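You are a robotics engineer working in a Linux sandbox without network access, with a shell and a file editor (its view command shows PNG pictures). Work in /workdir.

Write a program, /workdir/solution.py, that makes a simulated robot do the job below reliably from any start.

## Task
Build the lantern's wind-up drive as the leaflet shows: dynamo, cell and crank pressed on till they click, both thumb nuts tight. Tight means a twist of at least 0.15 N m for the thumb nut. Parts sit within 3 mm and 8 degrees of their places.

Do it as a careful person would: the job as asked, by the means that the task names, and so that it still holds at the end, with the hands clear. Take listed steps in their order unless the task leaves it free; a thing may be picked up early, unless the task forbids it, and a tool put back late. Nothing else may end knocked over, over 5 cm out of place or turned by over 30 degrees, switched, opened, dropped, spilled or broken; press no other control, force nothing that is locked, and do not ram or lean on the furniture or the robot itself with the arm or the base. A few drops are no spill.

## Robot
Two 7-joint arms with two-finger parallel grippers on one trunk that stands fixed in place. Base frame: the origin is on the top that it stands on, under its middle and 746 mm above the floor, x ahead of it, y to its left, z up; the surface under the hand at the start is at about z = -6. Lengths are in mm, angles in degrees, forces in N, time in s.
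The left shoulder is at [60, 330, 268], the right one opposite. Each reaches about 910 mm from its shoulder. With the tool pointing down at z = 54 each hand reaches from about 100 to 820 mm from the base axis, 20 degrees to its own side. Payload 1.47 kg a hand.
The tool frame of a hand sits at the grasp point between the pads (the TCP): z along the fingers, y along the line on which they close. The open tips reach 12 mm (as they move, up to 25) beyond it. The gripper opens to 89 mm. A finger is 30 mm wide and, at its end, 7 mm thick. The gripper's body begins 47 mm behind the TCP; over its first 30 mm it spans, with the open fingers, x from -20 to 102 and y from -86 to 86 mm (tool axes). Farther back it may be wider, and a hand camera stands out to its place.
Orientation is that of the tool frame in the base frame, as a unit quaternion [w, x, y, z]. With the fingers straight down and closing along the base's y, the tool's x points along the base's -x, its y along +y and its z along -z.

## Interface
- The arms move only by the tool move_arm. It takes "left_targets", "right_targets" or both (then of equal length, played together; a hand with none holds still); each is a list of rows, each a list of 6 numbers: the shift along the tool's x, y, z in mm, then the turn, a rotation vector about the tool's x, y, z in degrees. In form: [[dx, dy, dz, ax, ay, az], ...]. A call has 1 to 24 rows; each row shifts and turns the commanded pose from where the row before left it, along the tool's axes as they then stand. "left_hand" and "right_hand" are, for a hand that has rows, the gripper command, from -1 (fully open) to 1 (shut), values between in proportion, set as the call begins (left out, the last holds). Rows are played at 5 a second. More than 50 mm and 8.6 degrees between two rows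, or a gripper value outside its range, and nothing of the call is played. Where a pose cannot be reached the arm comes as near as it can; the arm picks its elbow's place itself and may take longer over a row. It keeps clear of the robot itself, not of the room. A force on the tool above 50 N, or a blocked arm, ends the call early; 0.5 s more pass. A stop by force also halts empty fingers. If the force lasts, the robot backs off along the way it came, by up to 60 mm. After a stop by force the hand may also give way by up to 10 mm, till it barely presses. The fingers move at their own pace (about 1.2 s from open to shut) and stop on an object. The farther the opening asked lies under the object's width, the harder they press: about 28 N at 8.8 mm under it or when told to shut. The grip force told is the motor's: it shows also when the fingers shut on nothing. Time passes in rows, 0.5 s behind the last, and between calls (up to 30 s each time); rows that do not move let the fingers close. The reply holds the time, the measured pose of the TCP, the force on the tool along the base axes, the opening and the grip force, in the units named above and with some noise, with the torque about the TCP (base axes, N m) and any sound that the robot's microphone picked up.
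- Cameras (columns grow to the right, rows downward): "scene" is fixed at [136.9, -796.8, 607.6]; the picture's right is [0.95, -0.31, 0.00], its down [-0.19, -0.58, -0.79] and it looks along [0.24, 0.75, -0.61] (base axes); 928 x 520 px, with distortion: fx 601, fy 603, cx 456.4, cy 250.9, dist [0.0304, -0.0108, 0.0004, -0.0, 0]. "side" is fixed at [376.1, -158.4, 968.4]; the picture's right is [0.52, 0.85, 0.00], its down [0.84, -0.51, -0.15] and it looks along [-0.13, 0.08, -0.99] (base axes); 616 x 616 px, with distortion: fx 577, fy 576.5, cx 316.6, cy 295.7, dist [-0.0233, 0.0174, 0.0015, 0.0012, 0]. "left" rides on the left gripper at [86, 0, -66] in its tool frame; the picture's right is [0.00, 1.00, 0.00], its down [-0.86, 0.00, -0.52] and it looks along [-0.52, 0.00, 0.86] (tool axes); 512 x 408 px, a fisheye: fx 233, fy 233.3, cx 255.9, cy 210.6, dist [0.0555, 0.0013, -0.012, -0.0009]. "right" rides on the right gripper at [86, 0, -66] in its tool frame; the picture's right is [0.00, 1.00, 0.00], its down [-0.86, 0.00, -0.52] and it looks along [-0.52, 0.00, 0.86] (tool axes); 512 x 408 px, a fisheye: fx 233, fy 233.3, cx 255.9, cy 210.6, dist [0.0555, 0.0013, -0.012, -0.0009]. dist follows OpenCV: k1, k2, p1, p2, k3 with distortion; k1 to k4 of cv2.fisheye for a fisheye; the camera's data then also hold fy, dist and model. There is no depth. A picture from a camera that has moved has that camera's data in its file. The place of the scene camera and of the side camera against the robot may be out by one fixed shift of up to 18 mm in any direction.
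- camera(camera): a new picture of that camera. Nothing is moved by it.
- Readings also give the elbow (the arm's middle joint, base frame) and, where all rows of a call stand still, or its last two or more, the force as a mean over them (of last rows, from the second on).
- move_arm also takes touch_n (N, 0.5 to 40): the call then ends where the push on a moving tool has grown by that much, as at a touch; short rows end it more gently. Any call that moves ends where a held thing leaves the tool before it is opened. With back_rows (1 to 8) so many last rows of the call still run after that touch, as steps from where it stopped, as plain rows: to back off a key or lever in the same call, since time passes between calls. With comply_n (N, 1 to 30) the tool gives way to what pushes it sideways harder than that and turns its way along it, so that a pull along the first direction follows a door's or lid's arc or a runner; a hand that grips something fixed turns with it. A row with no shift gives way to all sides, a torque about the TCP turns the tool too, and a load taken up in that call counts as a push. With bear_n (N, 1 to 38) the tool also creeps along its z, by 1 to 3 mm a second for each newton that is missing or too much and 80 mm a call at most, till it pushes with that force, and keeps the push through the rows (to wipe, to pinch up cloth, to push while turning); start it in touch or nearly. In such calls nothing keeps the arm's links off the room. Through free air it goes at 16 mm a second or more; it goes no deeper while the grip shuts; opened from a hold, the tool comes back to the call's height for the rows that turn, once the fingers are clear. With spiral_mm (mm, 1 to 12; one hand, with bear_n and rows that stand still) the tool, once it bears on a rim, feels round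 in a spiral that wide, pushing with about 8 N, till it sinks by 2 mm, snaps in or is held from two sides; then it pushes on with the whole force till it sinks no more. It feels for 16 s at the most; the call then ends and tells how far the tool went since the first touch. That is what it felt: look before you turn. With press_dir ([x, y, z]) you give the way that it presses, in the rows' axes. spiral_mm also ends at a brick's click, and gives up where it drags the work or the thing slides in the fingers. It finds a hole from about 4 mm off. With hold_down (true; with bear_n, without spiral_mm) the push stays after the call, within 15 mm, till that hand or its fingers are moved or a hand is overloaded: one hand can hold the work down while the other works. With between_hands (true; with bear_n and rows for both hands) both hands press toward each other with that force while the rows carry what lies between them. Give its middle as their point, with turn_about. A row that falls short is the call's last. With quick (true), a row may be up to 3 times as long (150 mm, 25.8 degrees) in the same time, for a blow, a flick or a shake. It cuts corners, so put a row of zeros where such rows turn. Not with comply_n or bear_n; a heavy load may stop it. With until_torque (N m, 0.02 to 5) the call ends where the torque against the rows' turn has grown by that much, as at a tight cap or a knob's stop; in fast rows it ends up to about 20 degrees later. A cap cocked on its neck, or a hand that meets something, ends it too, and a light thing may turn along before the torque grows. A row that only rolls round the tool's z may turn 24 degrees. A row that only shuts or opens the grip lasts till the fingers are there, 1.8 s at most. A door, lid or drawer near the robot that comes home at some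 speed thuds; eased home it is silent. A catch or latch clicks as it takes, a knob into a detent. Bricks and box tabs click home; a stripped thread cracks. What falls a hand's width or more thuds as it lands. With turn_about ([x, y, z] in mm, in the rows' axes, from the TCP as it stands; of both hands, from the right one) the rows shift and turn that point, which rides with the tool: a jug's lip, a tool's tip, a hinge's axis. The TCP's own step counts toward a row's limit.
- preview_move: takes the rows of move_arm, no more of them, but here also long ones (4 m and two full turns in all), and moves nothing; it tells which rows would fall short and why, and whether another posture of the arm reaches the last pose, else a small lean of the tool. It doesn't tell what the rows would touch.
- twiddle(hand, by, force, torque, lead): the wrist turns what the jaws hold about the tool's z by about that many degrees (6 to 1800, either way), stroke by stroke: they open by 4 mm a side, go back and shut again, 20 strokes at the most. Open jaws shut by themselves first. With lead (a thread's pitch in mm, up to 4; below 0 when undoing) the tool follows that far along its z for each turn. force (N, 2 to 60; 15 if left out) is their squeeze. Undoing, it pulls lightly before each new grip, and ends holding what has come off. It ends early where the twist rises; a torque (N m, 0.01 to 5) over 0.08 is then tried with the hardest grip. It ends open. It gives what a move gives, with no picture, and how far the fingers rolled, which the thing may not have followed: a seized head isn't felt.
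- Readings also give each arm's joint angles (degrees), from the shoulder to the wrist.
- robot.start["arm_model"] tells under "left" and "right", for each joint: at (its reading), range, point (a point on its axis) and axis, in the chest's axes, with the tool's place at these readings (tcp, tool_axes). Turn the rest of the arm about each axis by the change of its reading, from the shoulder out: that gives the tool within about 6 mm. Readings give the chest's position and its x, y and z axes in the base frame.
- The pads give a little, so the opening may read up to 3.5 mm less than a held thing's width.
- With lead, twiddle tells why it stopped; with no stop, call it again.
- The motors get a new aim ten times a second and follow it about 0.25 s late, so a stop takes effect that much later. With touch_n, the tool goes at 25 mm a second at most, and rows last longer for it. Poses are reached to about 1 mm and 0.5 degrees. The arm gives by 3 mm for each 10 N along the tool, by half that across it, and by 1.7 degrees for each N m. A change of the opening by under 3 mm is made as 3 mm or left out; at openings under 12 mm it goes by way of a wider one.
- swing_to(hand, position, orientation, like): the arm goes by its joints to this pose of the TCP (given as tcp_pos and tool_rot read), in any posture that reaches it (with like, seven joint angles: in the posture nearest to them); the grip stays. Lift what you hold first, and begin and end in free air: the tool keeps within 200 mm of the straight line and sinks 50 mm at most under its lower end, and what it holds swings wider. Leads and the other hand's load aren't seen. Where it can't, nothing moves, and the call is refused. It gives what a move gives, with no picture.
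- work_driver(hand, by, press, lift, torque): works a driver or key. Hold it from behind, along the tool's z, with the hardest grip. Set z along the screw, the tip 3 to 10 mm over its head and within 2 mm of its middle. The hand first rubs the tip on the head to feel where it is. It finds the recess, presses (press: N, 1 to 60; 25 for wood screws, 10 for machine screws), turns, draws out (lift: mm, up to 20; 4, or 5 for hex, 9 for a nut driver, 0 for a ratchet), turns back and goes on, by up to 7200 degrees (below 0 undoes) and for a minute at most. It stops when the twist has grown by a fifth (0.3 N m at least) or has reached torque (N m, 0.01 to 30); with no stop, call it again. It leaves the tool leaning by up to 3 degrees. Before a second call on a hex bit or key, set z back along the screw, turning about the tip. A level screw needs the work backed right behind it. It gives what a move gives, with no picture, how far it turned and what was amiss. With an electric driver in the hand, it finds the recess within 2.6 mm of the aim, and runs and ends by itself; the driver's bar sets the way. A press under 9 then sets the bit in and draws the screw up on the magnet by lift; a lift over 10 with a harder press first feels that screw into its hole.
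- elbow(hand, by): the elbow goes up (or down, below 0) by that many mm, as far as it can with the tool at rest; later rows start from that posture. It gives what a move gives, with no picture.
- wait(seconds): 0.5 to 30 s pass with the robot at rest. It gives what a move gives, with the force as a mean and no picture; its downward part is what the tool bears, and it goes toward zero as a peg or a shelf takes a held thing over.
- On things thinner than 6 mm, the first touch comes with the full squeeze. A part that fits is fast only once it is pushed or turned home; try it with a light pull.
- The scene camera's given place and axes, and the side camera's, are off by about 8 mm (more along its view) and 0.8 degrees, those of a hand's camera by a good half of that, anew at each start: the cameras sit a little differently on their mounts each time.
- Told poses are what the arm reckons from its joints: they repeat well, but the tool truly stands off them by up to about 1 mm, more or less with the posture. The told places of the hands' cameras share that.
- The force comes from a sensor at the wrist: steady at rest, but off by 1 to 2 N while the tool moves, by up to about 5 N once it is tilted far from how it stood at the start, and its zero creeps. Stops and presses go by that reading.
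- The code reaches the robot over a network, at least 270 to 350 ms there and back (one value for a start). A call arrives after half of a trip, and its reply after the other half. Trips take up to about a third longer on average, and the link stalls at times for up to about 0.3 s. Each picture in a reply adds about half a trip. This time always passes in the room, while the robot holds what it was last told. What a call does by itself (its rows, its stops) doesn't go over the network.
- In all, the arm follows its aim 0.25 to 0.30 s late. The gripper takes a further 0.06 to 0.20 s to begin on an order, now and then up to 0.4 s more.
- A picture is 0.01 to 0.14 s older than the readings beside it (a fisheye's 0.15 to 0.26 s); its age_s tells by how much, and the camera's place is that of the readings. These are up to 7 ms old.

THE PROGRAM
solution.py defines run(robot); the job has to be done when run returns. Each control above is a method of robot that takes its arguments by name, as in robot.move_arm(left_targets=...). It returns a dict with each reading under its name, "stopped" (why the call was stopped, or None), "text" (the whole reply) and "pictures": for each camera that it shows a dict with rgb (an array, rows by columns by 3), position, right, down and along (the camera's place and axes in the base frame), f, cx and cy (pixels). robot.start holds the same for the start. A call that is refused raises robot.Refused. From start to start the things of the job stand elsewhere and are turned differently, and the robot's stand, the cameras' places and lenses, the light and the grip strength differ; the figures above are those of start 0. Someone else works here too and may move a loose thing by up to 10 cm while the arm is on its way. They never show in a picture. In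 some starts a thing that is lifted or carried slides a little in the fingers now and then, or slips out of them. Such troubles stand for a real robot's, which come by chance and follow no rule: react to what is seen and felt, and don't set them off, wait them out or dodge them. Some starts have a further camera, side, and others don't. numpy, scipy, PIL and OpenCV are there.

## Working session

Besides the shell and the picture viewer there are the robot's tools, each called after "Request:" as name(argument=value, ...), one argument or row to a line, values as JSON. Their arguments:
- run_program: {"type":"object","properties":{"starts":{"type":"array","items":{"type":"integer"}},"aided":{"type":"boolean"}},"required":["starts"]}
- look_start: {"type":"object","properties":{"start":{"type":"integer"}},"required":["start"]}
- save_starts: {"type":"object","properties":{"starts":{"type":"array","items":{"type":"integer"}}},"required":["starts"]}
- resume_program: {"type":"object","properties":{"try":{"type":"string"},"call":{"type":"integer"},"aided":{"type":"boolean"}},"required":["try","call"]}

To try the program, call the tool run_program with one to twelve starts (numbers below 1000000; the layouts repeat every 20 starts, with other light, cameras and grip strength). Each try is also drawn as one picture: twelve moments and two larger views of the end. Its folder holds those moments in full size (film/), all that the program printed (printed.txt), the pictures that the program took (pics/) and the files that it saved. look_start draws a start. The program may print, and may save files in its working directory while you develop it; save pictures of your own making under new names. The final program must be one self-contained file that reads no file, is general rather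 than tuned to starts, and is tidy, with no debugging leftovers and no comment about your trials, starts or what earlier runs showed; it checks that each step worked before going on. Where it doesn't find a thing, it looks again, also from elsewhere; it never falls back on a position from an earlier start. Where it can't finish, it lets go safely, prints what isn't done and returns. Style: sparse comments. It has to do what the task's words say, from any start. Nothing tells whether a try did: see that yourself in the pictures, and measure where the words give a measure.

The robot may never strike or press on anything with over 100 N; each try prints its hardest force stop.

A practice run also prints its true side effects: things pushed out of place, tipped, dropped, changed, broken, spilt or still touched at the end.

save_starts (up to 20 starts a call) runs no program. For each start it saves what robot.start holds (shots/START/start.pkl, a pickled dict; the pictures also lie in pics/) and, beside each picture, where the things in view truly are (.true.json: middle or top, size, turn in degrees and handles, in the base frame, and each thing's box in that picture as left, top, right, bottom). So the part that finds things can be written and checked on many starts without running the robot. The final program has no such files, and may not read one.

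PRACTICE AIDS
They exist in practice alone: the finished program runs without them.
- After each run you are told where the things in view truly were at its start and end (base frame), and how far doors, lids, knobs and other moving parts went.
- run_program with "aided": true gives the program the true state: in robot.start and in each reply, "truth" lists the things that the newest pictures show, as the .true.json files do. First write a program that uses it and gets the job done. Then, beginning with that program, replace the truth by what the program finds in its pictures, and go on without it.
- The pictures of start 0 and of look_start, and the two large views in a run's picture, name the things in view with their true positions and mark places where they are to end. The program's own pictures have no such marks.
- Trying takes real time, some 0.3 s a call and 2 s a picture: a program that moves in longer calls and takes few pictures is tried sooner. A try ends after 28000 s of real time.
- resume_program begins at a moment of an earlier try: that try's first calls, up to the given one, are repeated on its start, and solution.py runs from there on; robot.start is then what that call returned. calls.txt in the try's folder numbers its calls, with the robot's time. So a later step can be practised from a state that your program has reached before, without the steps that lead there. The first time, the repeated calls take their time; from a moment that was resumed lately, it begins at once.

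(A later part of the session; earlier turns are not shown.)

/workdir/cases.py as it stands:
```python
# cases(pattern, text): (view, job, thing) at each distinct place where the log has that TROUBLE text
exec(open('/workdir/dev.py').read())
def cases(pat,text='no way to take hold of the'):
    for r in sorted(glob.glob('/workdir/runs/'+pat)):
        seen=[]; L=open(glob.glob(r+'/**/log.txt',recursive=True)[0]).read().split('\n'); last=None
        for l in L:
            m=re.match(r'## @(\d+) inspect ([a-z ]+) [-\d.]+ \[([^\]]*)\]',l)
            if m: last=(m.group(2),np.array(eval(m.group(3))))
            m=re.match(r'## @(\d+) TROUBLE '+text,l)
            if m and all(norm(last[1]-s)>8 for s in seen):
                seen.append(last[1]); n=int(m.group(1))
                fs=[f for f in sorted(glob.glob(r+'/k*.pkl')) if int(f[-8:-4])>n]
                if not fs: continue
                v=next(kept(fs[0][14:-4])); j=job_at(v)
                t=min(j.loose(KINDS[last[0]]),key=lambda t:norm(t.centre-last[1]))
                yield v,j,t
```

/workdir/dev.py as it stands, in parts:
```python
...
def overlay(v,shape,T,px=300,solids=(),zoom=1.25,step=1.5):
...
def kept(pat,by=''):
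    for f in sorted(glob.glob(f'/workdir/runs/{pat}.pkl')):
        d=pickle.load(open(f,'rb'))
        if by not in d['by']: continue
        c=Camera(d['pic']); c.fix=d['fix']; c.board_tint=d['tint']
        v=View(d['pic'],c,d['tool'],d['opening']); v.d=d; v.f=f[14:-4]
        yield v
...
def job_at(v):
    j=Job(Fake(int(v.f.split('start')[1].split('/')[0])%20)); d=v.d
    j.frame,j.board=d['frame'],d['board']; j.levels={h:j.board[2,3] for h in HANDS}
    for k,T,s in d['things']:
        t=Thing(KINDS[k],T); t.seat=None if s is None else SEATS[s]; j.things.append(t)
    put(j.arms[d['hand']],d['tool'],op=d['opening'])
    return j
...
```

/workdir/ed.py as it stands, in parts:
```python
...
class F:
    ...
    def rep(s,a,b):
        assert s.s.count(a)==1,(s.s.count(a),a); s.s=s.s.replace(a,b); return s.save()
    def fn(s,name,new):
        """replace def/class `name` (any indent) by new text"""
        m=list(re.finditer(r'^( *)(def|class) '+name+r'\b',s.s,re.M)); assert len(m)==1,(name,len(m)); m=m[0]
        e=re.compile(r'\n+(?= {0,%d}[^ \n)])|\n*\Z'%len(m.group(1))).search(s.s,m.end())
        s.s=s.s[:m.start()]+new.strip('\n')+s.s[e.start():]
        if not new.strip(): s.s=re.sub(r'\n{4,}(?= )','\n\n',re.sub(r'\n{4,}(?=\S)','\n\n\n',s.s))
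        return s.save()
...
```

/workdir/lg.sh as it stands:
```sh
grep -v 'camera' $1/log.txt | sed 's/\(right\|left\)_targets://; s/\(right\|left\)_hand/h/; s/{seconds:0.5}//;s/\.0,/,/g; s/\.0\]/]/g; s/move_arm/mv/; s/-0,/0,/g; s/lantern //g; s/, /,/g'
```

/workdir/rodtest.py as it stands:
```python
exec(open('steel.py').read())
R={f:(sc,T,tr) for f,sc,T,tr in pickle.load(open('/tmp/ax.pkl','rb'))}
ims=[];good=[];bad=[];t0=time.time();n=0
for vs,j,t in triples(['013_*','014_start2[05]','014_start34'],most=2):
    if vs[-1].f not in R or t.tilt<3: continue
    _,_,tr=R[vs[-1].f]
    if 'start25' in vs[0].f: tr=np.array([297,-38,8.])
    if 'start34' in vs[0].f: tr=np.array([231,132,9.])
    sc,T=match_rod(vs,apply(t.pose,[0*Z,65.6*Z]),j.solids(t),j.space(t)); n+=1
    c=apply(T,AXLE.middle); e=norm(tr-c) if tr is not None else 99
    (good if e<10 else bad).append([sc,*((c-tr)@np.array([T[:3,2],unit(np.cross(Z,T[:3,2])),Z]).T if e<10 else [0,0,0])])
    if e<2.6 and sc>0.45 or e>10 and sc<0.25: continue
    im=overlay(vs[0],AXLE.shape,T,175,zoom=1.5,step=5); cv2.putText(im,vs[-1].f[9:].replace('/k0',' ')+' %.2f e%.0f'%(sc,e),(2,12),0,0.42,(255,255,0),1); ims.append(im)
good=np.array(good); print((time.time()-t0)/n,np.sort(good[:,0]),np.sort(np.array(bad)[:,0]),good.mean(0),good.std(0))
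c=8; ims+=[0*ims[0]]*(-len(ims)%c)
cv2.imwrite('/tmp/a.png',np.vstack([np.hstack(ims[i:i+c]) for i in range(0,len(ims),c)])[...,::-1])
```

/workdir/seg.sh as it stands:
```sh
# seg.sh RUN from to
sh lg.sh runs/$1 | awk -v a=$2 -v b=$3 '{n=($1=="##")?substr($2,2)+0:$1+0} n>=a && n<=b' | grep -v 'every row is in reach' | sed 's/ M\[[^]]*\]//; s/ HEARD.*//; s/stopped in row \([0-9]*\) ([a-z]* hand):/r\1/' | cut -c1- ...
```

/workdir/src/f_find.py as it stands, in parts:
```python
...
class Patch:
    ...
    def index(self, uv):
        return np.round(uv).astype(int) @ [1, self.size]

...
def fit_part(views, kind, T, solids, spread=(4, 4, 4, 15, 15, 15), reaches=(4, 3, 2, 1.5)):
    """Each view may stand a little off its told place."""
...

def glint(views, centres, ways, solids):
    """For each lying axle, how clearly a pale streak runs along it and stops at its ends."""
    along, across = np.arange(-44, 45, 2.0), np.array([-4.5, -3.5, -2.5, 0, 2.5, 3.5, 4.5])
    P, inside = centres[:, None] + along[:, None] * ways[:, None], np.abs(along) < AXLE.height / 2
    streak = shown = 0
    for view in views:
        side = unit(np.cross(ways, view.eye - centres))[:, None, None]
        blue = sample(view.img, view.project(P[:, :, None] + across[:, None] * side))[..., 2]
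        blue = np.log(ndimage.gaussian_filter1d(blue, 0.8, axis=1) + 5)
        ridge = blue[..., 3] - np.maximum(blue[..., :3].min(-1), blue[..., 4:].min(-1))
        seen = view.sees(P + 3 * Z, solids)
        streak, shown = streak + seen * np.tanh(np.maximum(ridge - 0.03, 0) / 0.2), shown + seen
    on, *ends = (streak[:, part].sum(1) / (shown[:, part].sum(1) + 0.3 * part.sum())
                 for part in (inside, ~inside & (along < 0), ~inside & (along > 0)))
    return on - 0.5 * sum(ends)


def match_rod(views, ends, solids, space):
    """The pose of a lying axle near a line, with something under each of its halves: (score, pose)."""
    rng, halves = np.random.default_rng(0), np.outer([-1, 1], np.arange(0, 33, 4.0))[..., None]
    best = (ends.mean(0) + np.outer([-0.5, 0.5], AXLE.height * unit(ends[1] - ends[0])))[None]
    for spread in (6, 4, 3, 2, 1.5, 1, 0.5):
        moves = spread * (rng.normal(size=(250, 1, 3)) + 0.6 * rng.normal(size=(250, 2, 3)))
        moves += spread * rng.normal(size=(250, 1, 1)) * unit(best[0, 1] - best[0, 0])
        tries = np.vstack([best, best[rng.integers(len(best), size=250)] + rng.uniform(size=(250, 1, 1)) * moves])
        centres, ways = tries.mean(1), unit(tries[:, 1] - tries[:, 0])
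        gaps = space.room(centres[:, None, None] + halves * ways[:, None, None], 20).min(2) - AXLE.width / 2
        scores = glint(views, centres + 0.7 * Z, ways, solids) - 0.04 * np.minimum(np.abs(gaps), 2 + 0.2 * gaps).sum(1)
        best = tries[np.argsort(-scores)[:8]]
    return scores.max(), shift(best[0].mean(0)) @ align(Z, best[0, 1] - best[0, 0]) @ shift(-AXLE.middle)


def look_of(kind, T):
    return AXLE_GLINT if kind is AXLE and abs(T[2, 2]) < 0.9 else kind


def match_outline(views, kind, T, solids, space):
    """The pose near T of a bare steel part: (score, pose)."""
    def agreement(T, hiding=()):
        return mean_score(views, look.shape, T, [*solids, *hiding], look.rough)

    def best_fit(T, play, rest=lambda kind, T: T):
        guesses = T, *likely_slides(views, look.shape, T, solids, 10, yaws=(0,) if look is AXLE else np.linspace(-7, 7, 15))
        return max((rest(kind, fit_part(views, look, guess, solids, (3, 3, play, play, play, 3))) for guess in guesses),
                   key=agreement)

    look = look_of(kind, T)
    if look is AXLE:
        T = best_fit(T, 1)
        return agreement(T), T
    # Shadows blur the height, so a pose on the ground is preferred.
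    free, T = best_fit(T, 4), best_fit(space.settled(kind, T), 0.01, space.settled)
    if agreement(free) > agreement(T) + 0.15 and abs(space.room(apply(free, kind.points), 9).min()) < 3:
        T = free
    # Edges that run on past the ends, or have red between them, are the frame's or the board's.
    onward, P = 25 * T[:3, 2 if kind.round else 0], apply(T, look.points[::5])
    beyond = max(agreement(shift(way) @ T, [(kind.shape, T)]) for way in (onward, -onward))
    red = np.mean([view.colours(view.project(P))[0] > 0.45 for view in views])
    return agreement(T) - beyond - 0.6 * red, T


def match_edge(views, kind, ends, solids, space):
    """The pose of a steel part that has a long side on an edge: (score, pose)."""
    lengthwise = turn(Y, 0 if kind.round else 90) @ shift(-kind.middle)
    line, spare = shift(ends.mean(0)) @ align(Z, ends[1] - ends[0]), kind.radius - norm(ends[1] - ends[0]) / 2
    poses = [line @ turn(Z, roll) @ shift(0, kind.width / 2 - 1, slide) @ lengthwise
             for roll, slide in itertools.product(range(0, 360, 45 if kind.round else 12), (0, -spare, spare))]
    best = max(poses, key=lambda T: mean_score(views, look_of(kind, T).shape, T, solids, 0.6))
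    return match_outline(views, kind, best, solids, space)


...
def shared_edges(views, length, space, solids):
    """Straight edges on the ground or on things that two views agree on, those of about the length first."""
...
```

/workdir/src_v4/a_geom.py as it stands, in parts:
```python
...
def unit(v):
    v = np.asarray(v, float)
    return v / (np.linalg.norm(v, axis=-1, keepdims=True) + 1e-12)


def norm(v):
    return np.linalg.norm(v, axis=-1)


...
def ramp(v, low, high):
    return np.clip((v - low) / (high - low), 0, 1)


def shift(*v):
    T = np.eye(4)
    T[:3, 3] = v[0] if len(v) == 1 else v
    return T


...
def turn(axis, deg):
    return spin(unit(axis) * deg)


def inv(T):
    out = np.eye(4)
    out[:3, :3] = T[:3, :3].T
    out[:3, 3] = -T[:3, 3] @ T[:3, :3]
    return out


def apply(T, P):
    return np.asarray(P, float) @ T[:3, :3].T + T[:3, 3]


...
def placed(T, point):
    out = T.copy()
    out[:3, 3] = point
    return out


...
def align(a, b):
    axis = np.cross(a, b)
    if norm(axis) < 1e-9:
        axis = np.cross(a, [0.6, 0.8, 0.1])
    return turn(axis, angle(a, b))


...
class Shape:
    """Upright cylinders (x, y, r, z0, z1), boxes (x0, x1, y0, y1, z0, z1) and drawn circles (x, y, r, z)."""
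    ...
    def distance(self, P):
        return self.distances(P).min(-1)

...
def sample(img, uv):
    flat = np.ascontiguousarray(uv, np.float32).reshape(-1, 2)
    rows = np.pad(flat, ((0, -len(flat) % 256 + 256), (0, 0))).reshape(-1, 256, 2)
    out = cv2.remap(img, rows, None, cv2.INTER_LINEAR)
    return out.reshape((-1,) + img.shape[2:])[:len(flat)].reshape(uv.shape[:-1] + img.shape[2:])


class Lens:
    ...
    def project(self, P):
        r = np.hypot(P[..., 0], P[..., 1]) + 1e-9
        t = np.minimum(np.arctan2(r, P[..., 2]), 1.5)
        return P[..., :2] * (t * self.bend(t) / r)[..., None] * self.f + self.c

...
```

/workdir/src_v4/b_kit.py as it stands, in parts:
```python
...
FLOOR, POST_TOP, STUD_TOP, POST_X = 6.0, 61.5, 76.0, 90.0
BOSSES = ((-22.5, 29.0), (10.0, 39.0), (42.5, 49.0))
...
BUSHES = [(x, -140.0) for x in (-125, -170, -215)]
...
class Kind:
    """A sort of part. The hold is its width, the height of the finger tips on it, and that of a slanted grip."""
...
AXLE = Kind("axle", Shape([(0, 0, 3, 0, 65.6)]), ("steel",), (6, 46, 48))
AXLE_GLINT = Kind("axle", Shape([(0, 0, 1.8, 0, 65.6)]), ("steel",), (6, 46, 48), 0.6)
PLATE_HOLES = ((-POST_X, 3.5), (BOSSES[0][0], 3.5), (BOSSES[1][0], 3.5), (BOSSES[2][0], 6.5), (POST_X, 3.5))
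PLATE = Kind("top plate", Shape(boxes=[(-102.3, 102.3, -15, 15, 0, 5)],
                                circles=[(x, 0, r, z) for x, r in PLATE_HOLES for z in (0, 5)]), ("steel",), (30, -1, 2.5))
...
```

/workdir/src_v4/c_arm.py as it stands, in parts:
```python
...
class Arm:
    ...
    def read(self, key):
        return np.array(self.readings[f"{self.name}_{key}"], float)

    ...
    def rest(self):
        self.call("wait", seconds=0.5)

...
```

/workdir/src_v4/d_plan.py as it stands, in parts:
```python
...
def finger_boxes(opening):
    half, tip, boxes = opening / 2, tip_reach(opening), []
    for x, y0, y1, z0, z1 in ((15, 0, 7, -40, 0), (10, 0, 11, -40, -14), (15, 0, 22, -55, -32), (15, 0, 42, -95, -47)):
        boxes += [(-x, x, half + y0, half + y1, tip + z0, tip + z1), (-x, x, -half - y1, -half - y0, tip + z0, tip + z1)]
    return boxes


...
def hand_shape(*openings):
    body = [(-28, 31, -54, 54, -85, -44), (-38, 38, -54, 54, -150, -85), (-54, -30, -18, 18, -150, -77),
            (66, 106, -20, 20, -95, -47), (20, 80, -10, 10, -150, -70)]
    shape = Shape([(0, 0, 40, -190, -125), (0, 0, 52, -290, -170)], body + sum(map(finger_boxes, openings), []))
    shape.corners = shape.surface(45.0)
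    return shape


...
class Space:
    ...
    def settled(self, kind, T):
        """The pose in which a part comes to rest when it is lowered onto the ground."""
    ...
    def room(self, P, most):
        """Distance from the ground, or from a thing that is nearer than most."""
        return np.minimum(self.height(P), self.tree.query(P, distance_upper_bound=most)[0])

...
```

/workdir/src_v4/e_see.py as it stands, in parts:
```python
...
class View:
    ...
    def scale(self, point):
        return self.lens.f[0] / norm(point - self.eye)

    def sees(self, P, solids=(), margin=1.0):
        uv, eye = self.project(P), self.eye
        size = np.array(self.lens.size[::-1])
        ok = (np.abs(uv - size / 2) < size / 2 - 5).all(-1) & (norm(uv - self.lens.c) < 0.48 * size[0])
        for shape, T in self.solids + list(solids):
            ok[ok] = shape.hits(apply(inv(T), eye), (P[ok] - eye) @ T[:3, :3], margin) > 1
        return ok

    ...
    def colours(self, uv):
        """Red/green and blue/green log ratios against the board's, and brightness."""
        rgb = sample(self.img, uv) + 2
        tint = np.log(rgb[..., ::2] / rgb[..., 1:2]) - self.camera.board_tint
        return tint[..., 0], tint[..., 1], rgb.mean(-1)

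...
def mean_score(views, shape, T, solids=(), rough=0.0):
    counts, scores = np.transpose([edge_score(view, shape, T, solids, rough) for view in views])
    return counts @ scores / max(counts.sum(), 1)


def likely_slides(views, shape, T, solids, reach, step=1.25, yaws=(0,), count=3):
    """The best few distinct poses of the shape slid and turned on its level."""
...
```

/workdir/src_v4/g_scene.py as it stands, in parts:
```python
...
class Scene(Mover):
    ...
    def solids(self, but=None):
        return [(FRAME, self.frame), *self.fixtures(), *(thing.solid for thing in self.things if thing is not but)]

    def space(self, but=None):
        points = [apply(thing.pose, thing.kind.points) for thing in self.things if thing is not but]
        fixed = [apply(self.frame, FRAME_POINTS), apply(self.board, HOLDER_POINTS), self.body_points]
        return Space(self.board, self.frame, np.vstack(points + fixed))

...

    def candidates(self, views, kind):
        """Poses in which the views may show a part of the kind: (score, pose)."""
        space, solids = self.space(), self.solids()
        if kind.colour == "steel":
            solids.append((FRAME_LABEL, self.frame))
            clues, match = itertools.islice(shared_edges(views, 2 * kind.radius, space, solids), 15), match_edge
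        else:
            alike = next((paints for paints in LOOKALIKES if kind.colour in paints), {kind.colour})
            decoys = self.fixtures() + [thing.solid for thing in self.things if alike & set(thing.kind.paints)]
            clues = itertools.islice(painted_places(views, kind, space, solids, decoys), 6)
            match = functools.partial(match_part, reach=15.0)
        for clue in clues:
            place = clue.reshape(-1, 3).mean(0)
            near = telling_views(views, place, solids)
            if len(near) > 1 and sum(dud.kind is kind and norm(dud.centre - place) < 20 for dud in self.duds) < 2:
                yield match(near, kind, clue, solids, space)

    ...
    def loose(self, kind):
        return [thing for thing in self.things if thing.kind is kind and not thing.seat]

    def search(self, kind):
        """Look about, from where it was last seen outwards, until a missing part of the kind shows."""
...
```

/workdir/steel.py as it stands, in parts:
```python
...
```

View /tmp/a.png

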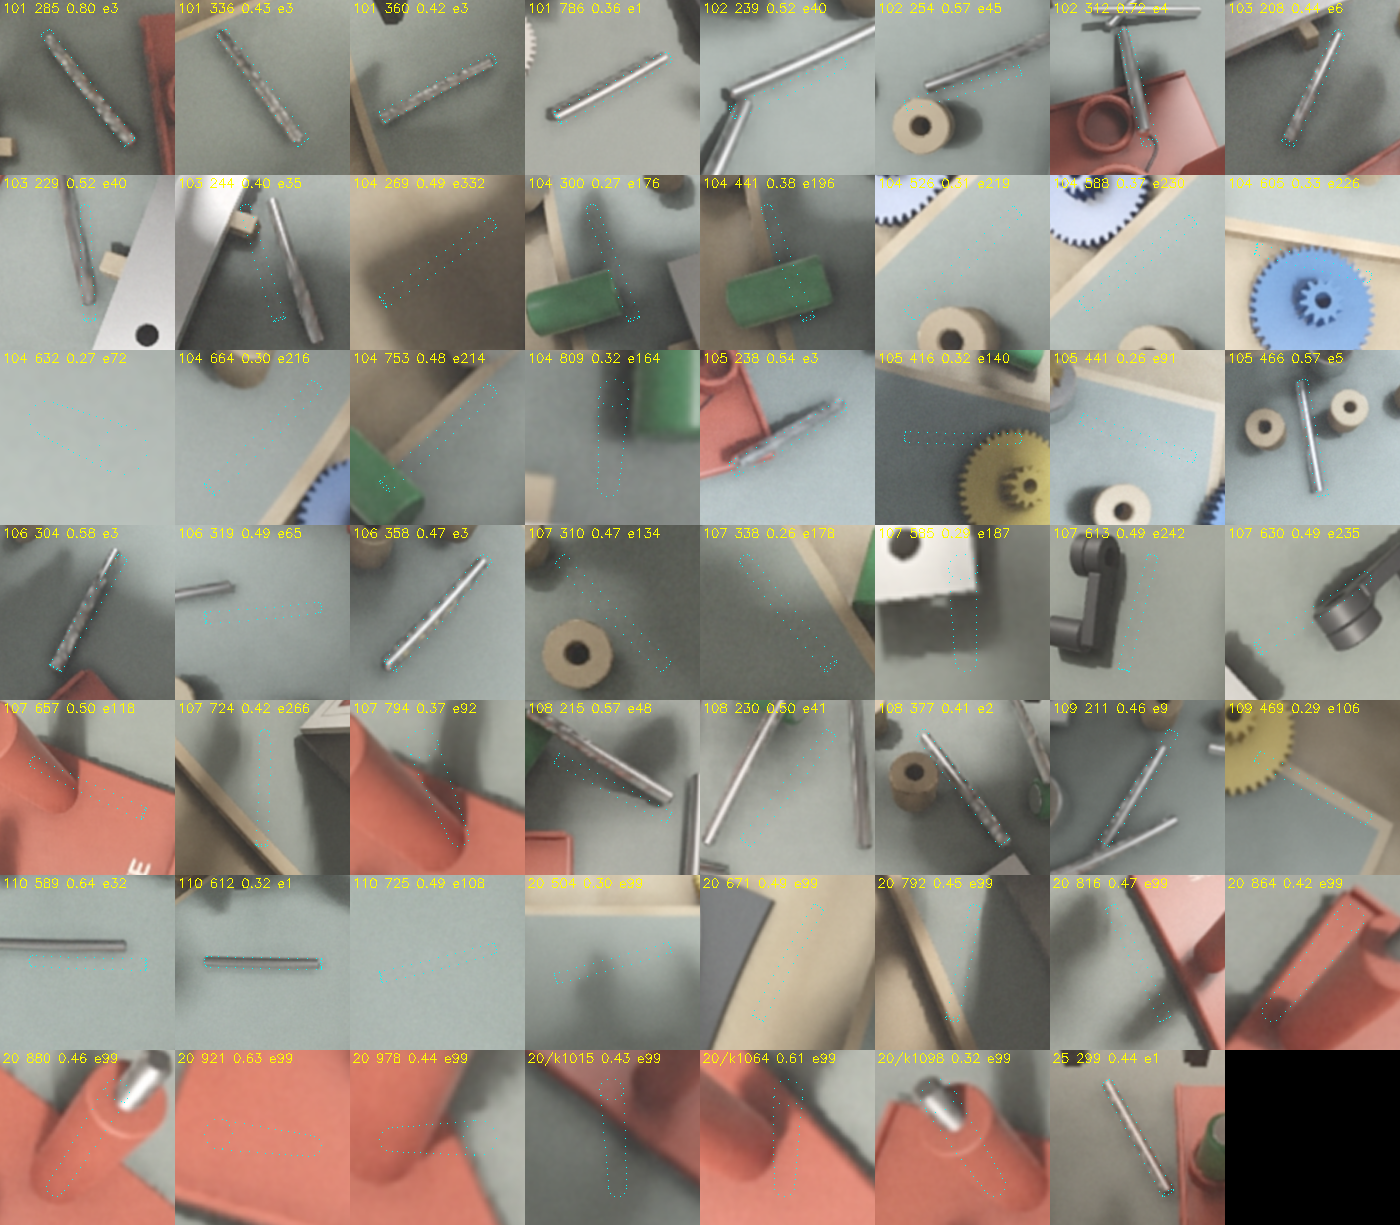

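```bash
cd /workdir && cat > /tmp/e.py <<'E'
from ed import F
f=F('f_find.py')
f.rep("0.04 * np.minimum(np.abs(gaps), 2 + 0.2 * gaps).sum(1)","0.04 * np.abs(np.minimum(gaps, 2 + 0.2 * gaps)).sum(1)")
E
python3 - < /tmp/e.py; time python3 - < rodtest.py
```

```text
0.9135179615020752 [0.27 0.28 0.3  0.32 0.34 0.34 0.35 0.4  0.42 0.43 0.44 0.45 0.47 0.48 0.49 0.5  0.51 0.51 0.51 0.53 0.54 0.54 0.55 0.56 0.58 0.58 0.58 0.6  0.61 0.63 0.64 0.64 0.67
 0.69 0.7  0.7  0.71 0.76 0.77 0.78 0.81 0.81 0.83 0.83 0.84] [-0.25 -0.23 -0.22 -0.22 -0.18 -0.17 -0.16 -0.13 -0.11 -0.09 -0.07 -0.06 -0.02 -0.   -0.   -0.    0.    0.    0.    0.01  0.01  0.01  0.01  0.01  0.01  0.02  0.02  0.02
  0.02  0.03  0.03  0.03  0.03  0.03  0.04  0.07  0.07  0.08  0.08  0.1   0.11  0.14  0.16  0.16  0.18  0.19  0.21  0.22  0.23  0.25  0.28  0.3   0.3   0.3   0.36] [0.56 0.13 0.17 0.52] [0.16 2.01 1.17 2.  ]
real	1m31.845s
user	1m29.481s
sys	0m2.495s
```

View /tmp/a.png

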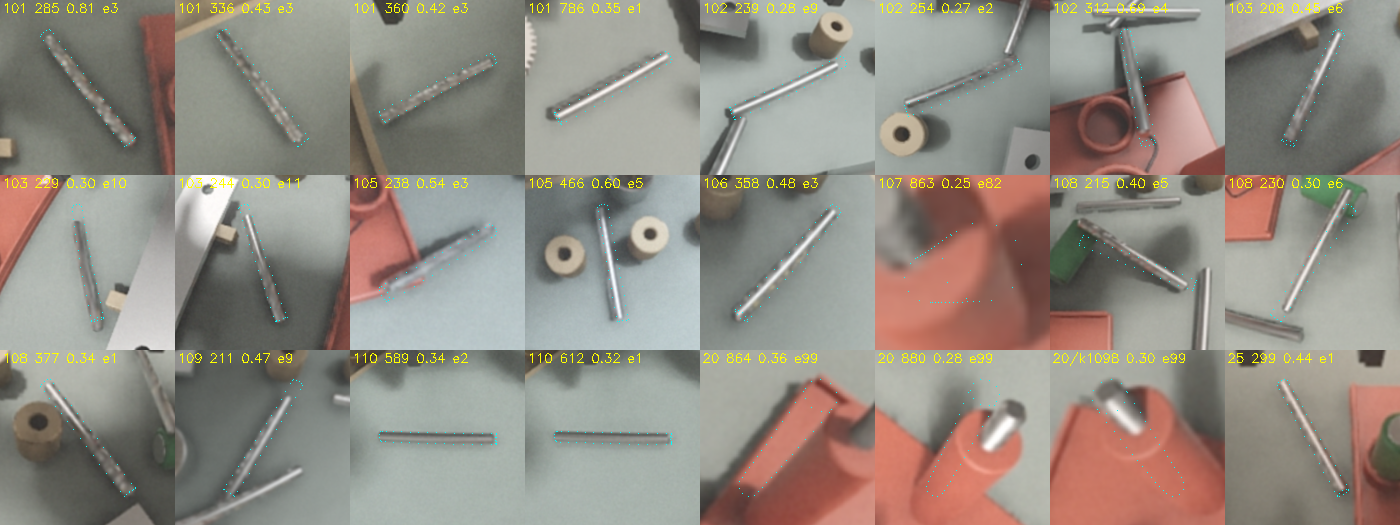

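```bash
cd /workdir && sh seg.sh 014_start22 553 560 150; cat > /tmp/s.py <<'E'
exec(open('cases.py').read())
L=open(glob.glob('runs/014_start22/**/log.txt',recursive=True)[0]).read()
for n in (1024,1048,1071,1094,1118,1142):
    p=eval(re.search(r'^%d .* p(\[[^\]]*\])'%(n+2),L,re.M).group(1)); Fo=re.search(r'^%d .* F(\[[^\]]*\] M\[[^\]]*\])'%(n+2),L,re.M).group(1)
    v=next(kept('014_start22/k%04d'%n)); j=job_at(v); T=placed(v.tool,p); H=hand_shape(round(v.d['opening'])); t=j.loose(PLATE)[0]
    o={}
    for x in j.things:
        P=apply(inv(T)@x.pose,x.kind.points); d=H.distance(P)
        if d.min()<8 and x is not t: o[x.kind.name[:4]]=(round(float(d.min()),1),P[d.argmin()].round().tolist())
    print(n,v.d['opening'],apply(inv(T),t.centre),Fo,o)
E
python3 - < /tmp/s.py
```

```text
553 r mv {touch_n:5,[0.5,0,7.9,0,0.2,-0.2]} t1195.5 p[180.5,8.3,52.4] F[-0.2,0,0.3] o43.6 g0.0 
554 r mv {touch_n:5,[0.1,0,9.9,0.1,0.1,0.4]} t1196.8 p[179.6,8.2,42.9] F[-0.2,-0.2,0.1] o43.6 g0.1 
555 r mv {[0,0,0,0,0,0],h:1.0} t1198.5 p[179.8,8.3,43.1] F[-0.4,0,0.1] o29.9 g27.4 
558 r mv {[21.6,-52.7,-96.5,0.1,0.2,-81.5]} t1204.4 p[242.6,20.3,139.5] F[-0.4,0,-1] o29.9 g27.6 q[-68,10,131,140,-10,48,85] 
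559 r mv {[58.4,38.7,11.4,0.1,0.1,-97.9]} t1209.1 p[325,19.3,127.6] F[-0.3,0,-0.5] o29.9 g27.2 q[-66,-5,118,132,6,46,-35] 
560 r wait  t1210.5 p[324.7,19,127.3] F[-0.5,-0.2,-0.7] o29.9 g28.0 
1024 39.2 [-1.29 -0.67 27.54] [-1.3,-0.2,2.2] M[0.0,-0.13,-0.07] {'yell': (4.9, [3.0, 26.0, 29.0]), 'blue': (1.9, [3.0, 28.0, 18.0]), 'whit': (3.9, [-12.0, 65.0, -21.0])}
1048 34.8 [ 5.48 -0.81 27.66] [-1.1,-0.2,1.6] M[0.03,-0.08,-0.08] {'yell': (5.6, [-0.0, -25.0, 30.0]), 'blue': (4.1, [9.0, -32.0, 13.0]), 'whit': (6.2, [8.0, -66.0, -23.0])}
1071 34.8 [ 1.28 -0.12 27.94] [-1.6,-0.3,1.9] M[0.09,-0.14,-0.06] {'yell': (4.7, [-3.0, -25.0, 29.0]), 'blue': (2.9, [-3.0, -27.0, 18.0]), 'whit': (4.0, [12.0, -63.0, -22.0])}
1094 39.6 [ 4.04  0.3  28.02] [-1.1,0.6,2.6] M[0.04,-0.1,-0.03] {'axle': (7.5, [9.0, 50.0, -7.0]), 'yell': (3.9, [9.0, 26.0, 28.0]), 'blue': (0.8, [7.0, 28.0, 17.0]), 'whit': (3.4, [-15.0, 65.0, -28.0])}
1118 34.8 [-9.96 -0.38 26.24] [-1.2,0.0,1.5] M[0.03,-0.11,-0.1] {'yell': (5.1, [-6.0, 27.0, 29.0]), 'blue': (2.4, [-9.0, 31.0, 11.0]), 'whit': (5.2, [6.0, 65.0, -22.0])}
1142 38.5 [-9.82 -0.1  27.6 ] [-0.4,0.0,0.8] M[0.07,-0.1,-0.02] {'yell': (2.0, [-16.0, -24.0, 26.0]), 'blue': (2.8, [-9.0, -29.0, 17.0])}
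```

```bash
cd /workdir && cat > /tmp/e.py <<'E'
from ed import F
f=F('f_find.py')
f.fn('look_of','')
f.fn('glint','''
def glint(views, centres, ways, solids):
    """For each lying axle, how clearly a pale grey streak runs along it and stops at its ends."""
    along, across = np.arange(-44, 45, 2.0), np.array([-4.5, -3.5, -2.5, 0, 2.5, 3.5, 4.5])
    P, inside = centres[:, None] + along[:, None] * ways[:, None], np.abs(along) < AXLE.height / 2
    streak = shown = 0
    for view in views:
        uv = view.project(P[:, :, None] + across[:, None] * unit(np.cross(ways, view.eye - centres))[:, None, None])
        blue = np.log(ndimage.gaussian_filter1d(sample(view.img, uv)[..., 2], 0.8, axis=1) + 5)
        ridge = blue[..., 3] - np.maximum(blue[..., :3].min(-1), blue[..., 4:].min(-1))
        seen, grey = view.sees(P + 3 * Z, solids), ramp(view.colours(uv[:, :, 3])[0], 0.45, 0.15)
        streak, shown = streak + seen * grey * np.tanh(np.maximum(ridge - 0.03, 0) / 0.2), shown + seen
    on, *ends = (streak[:, part].sum(1) / (shown[:, part].sum(1) + 0.3 * part.sum())
                 for part in (inside, ~inside & (along < 0), ~inside & (along > 0)))
    return on - 0.5 * sum(ends)
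''')
f.fn('match_rod','''
def match_rod(views, T, solids, space):
    """The pose near T of a lying axle, with something under each of its halves: (score, pose)."""
    rng, halves = np.random.default_rng(0), np.outer([-1, 1], np.arange(0, 33, 4.0))[..., None]
    best = apply(T, [[0 * Z, AXLE.height * Z]])
    for spread in (8, 6, 4, 3, 2, 1.5, 1, 0.5):
        moves = rng.normal(size=(250, 1, 3)) + rng.normal(size=(250, 2, 3)) + 2 * rng.normal(size=(250, 1, 1)) * T[:3, 2]
        tries = np.vstack([best, rng.choice(best, 250) + rng.uniform(0, 0.8 * spread, (250, 1, 1)) * moves])
        centres, ways = tries.mean(1), unit(tries[:, 1] - tries[:, 0])
        gaps = space.room(centres[:, None, None] + halves * ways[:, None, None], 20).min(2) - AXLE.width / 2
        scores = glint(views, centres + Z, ways, solids) - 0.04 * np.abs(np.minimum(gaps, 2 + 0.2 * gaps)).sum(1)
        best = tries[np.argsort(-scores)[:8]]
    return scores.max(), shift(best[0].mean(0)) @ align(Z, best[0, 1] - best[0, 0]) @ shift(-AXLE.middle)
''')
f.fn('match_outline','''
def match_outline(views, kind, T, solids, space):
    """The pose near T of a bare steel part: (score, pose)."""
    def agreement(T, hiding=()):
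        return mean_score(views, kind.shape, T, [*solids, *hiding])

    def best_fit(T, play, rest=lambda kind, T: T):
        guesses = T, *likely_slides(views, kind.shape, T, solids, 10, yaws=(0,) if kind is AXLE else np.linspace(-7, 7, 15))
        return max((rest(kind, fit_part(views, kind, guess, solids, (3, 3, play, play, play, 3))) for guess in guesses),
                   key=agreement)

    if is_rod(kind, T):
        return match_rod(views, T, solids, space)
    if kind is AXLE:
        T = best_fit(T, 1)
        return agreement(T), T
    # Shadows blur the height, so a pose on the ground is preferred.
    free, T = best_fit(T, 4), best_fit(space.settled(kind, T), 0.01, space.settled)
    if agreement(free) > agreement(T) + 0.15 and abs(space.room(apply(free, kind.points), 9).min()) < 3:
        T = free
    T = max(T, T @ turn(Z, 180), key=agreement)
    # Edges that run on past the ends, or have red between them, are the frame's or the board's.
    beyond = max(agreement(T @ shift(way * X), [(kind.shape, T)]) for way in (25, -25))
    red = np.mean([view.colours(view.project(apply(T, kind.points[::5])))[0] > 0.45 for view in views])
    return agreement(T) - beyond - 0.6 * red, T
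''')
f.rep("look_of(kind, T).shape, T, solids, 0.6","kind.shape, T, solids, 0.6")
f.rep("def glint(",'''def is_rod(kind, T):
    """Whether the part is an axle that lies or leans."""
    return kind is AXLE and abs(T[2, 2]) < 0.98


def glint(''')
F('b_kit.py').rep('''AXLE_GLINT = Kind("axle", Shape([(0, 0, 1.8, 0, 65.6)]), ("steel",), (6, 46, 48), 0.6)\n''','')
F('d_plan.py').rep("(15, 0, 42, -95, -47)","(15, 0, 47, -95, -46)")
E
python3 - < /tmp/e.py
python3 - <<'E'
s=open('/workdir/rodtest.py').read()
s=s.replace("    sc,T=match_rod(vs,apply(t.pose,[0*Z,65.6*Z]),j.solids(t),j.space(t))","    j.things=[x for x in j.things if x is t or x.kind is not AXLE or norm(x.centre-t.centre)>12]\n    sc,T=match_rod(vs,t.pose,j.solids(t),j.space(t))")
open('/workdir/rodtest.py','w').write(s)
E
time python3 - < rodtest.py
```

```text
1.1141513991355896 [0.21 0.31 0.32 0.34 0.35 0.37 0.41 0.42 0.43 0.44 0.46 0.49 0.51 0.52 0.52 0.52 0.53 0.53 0.53 0.55 0.55 0.57 0.58 0.59 0.6  0.61 0.61 0.61 0.63 0.64 0.64 0.66 0.67
 0.71 0.71 0.73 0.74 0.77 0.78 0.79 0.8  0.8  0.83 0.83 0.85 0.85 0.87] [-0.24 -0.2  -0.16 -0.14 -0.12 -0.09 -0.08 -0.05 -0.03 -0.03 -0.   -0.   -0.   -0.    0.    0.    0.    0.    0.    0.01  0.01  0.01  0.01  0.01  0.02  0.02  0.02  0.02
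  0.02  0.03  0.03  0.03  0.03  0.04  0.04  0.04  0.05  0.05  0.05  0.06  0.07  0.08  0.09  0.09  0.11  0.11  0.13  0.2   0.21  0.21  0.23  0.3   0.31] [ 0.59  0.08 -0.08 -0.2 ] [0.16 1.37 1.11 1.56]
real	1m51.942s
user	1m49.692s
sys	0m1.649s
```

View /tmp/a.png

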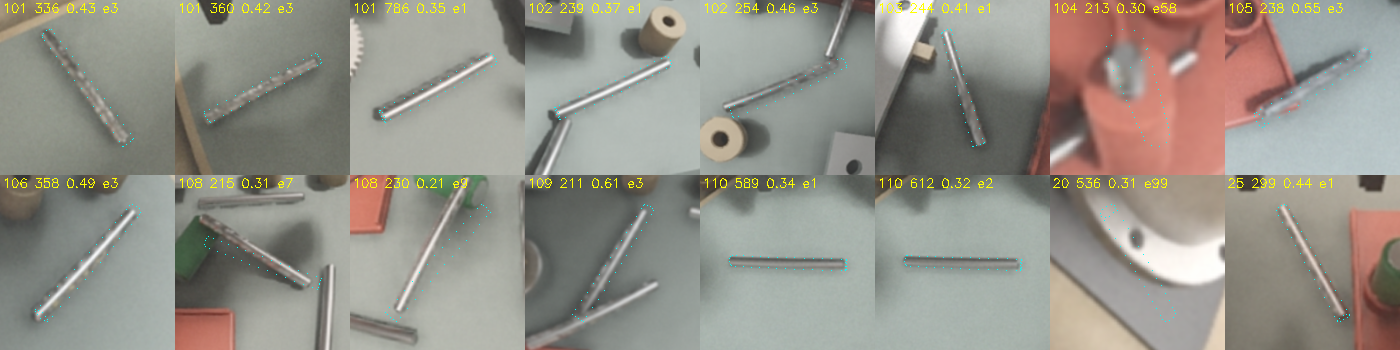

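```bash
cd /workdir && cat > /tmp/e.py <<'E'
from ed import F
f=F('f_find.py')
f.rep("moves = rng.normal(size=(250, 1, 3)) + rng.normal(size=(250, 2, 3)) + 2 * rng.normal(size=(250, 1, 1)) * T[:3, 2]",
      "moves = rng.normal(0, 1, (250, 1, 3)) + rng.normal(0, [1, 1, 2], (250, 2, 3)) + rng.normal(0, 2, (250, 1, 1)) * T[:3, 2]")
f=F('g_scene.py')
f.rep('''            clues, match = itertools.islice(shared_edges(views, 2 * kind.radius, space, solids), 15), match_edge
''','''            clues, match = list(itertools.islice(shared_edges(views, 2 * kind.radius, space, solids), 15)), match_edge
            clues[3:3] = self.sockets() if kind is AXLE else []
''')
f.rep('''    def candidates(''','''    def sockets(self):
        """The upright lines on which an axle could stand in an empty bush or boss."""
        feet = [*apply(self.board, [(*place, 0) for place in BUSHES]), *apply(self.frame, [(x, 0, FLOOR) for x, _ in BOSSES])]
        return [foot + np.outer([0, AXLE.height], Z) for foot in feet if not self.known(AXLE, shift(foot))]

    def known(self, kind, T):
        return any(thing.kind is kind and norm(thing.centre - apply(T, kind.middle)) < 10 for thing in self.things)

    def candidates(''')
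E
python3 - < /tmp/e.py
cat > idtest.py <<'E'
exec(open('steel.py').read())
for r in sorted(glob.glob('/workdir/runs/013_*'))+['/workdir/runs/014_start'+s for s in ('20','25','34')]:
    L=open(glob.glob(r+'/**/log.txt',recursive=True)[0]).read()
    fs=sorted(glob.glob(r+'/k*.pkl')); ns=[int(f[-8:-4]) for f in fs]
    for m in list(re.finditer(r'TROUBLE the (?:axle slipped|fingers missed the axle'+('|axle is not' if 'start20' in r else '')+r').*?@(\d+) identify axle',L,re.S))[:1 if 'start20' in r else 3]:
        i=ns.index(int(m.group(1)))
        if i%2!=int(sys.argv[1]): continue
        vs=[next(kept(f[14:-4])) for f in fs[i-2:i+1]]; j=job_at(vs[-1])
        tr=[np.array(x['centre'],float) for v in vs for x in v.d['truth'] or [] if x['name']=='axle' and 'centre' in x]
        tr=tr or [np.array(p,float) for p in {'20':[[244,-34,39]],'25':[[297,-38,8]],'34':[[231,132,9],[276,-24,15]]}.get(r[-2:],[[0,0,0]])]
        o=[]
        for sc,T in j.candidates(vs,AXLE):
            e=min(norm(p-apply(T,AXLE.middle)) for p in tr)
            o.append(('%s%.2f%s'%('S' if abs(T[2,2])>.98 else '',sc,'k' if j.known(AXLE,T) else '*' if e<4 else '(%d)'%e if e<15 else '')).replace('0.','.') if sc>0.17 or e<4 else '-')
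        print(vs[-1].f[9:],' '.join(o),flush=True)
E
(python3 idtest.py 0 > /tmp/o0 2>&1 & python3 idtest.py 1 > /tmp/o1 2>&1; wait); sort /tmp/o0 /tmp/o1
```

```text
100/k0115 - - - S.32 S.18 S.19 - -
100/k0181 - - - S.28 S.24 - S.20 - - -
100/k0231 - - - S.24(13) S.26 S.31 S.18 S.27 - - - - - - .21 -
101/k0123 .75* - .74* - S.28 S.23 S.23 .74* .74* .73* - -
101/k0162 .68* .68* - S.20 S.22 S.18 S.23 - - - -
101/k0204 - .36k - S.19 S.23 S.21 - -
102/k0124 .57* .56* S.24 S.18 - .57* - .56*
102/k0165 .69* S.18 S.25 S.21 - .68* .67* .67* - .30k - .30k .69*
102/k0205 .22k - S.21 S.24 - - - - .31k .31k
103/k0117 .51* .51* .51* S.20 S.18 - - .28 - .26 .26 .51* -
103/k0160 .26k .25k S.22 S.24 S.22 S.18 -
103/k0199 .42* .19(12) .41* S.28 S.55* S.18 S.25 .41* .28* .41*
104/k0121 - - - - S.19 S.23 - - - - -
104/k0163 - - S.18 - S.22 S.20 - - - - - -
104/k0204 - - S.18 - - S.19 - - - - - - - .33 .72* -
105/k0117 - - - S.19 - - - - - - - -
105/k0162 - - - S.19 - S.21 S.20 - - - - - - - - -
105/k0203 .22* - S.18 S.20 - S.18 - - - .22* -
106/k0122 - - S.29 - S.22
106/k0179 .80* .80* - S.20 S.27 S.20 .80* .80* - -
106/k0220 - - - - S.18 S.19 S.22 S.23 -
107/k0118 S.25 S.18 S.27
107/k0173 - - - S.22 S.30 S.19 S.22 .21 - - -
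107/k0212 - - - S.28(10) - S.23 S.27 .47 - - - -
108/k0125 .39* .42* .26(8) S.20 S.23 S.21 - - .10* - - -
108/k0165 .27* - - S.19 S.23 - S.25 - .44k .35k .24* - .44k .31(6) .43k .44k -
108/k0205 .64* - .63* S.17 - - .63* .62k - - - .64* - -
109/k0118 .39(4) - - S.19 - - .38* .38* -
109/k0160 .27k .27k - S.19 S.24 S.20 S.22 -
109/k0202 .36k - - S.24 S.19 S.18 - .43* .44* .44* .44* .58* .58* .29k .37k
110/k0121 - - - S.19 S.22
110/k0171 - - S.30 S.19 - - - - - -
110/k0222 - - S.18 - S.21 - S.18
111/k0122 .75* .74* S.25 - S.26 .76* -
111/k0161 - - S.30 S.20 S.25 S.21 - .70* -
111/k0200 - S.19 S.18 S.17 S.19
20/k0284 - - S.32* -
25/k0225 .30* .30* - - - .19 - .30* .18
34/k0310 S.18 - S.20 .44* - .44(5) .37 -
34/k0465 - - - - S.27 S.29 - - - -
```

```bash
cd /workdir && cat > /tmp/s.py <<'E'
exec(open('steel.py').read())
ims=[]
for f in [l.split()[0] for l in sorted(open('/tmp/o0').readlines()+open('/tmp/o1').readlines()) if '*' not in l]:
    r='/workdir/runs/01%d_start'%(3+(f[2]=='/'))+f.split('/')[0]
    fs=sorted(glob.glob(r+'/k*.pkl')); ns=[int(x[-8:-4]) for x in fs]; i=ns.index(int(f[-4:]))
    vs=[next(kept(x[14:-4])) for x in fs[i-2:i+1]]; j=job_at(vs[-1])
    tr={tuple(x['centre']) for v in vs for x in v.d['truth'] or [] if x['name']=='axle' and 'centre' in x} or {(276,-24,15)}
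    tr=[np.array(p) for p in tr if all(norm(t.centre-p)>8 for t in j.things if t.kind is AXLE)]
    print(f,[apply(inv(j.frame),p).round().tolist() for p in tr])
    for p in tr[:1]:
        v=max(vs,key=lambda v:v.scale(p)*v.sees(p[None],j.solids())[0])
        im=overlay(v,Shape([(0,0,40,0,0.01)]),shift(p),175,zoom=1.2,step=50); cv2.putText(im,f,(2,12),0,0.42,(255,255,0),1); ims.append(im)
c=8; ims+=[0*ims[0]]*(-len(ims)%c)
cv2.imwrite('/tmp/a.png',np.vstack([np.hstack(ims[i:i+c]) for i in range(0,len(ims),c)])[...,::-1])
E
python3 - < /tmp/s.py
```

```text
100/k0115 [[-115.0, -118.0, 33.0]]
100/k0181 [[-115.0, -118.0, 33.0], [-115.0, -69.0, 33.0]]
100/k0231 [[-158.0, -101.0, 33.0], [-115.0, -117.0, 33.0]]
101/k0204 [[-124.0, -85.0, 33.0]]
102/k0205 [[-133.0, -66.0, 33.0]]
103/k0160 [[-162.0, -134.0, 46.0]]
104/k0121 [[-38.0, -25.0, 39.0]]
104/k0163 [[-38.0, -25.0, 39.0], [-78.0, 7.0, 9.0]]
105/k0117 [[-59.0, -34.0, 39.0]]
105/k0162 [[-124.0, -101.0, 33.0], [-58.0, -35.0, 39.0]]
106/k0122 [[-74.0, -80.0, 33.0]]
106/k0220 [[-123.0, -73.0, 3.0]]
107/k0118 [[-108.0, -105.0, 33.0]]
107/k0173 [[-150.0, -120.0, 33.0]]
107/k0212 [[-65.0, -18.0, 15.0], [-150.0, -119.0, 33.0]]
109/k0160 [[-149.0, -120.0, 33.0]]
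110/k0121 [[-72.0, -73.0, 33.0]]
110/k0171 [[-117.0, -90.0, 33.0]]
110/k0222 [[-192.0, -108.0, 33.0]]
111/k0200 [[-80.0, -41.0, 39.0], [-70.0, -60.0, 14.0]]
34/k0465 [[22.0, -13.0, 8.0]]
```

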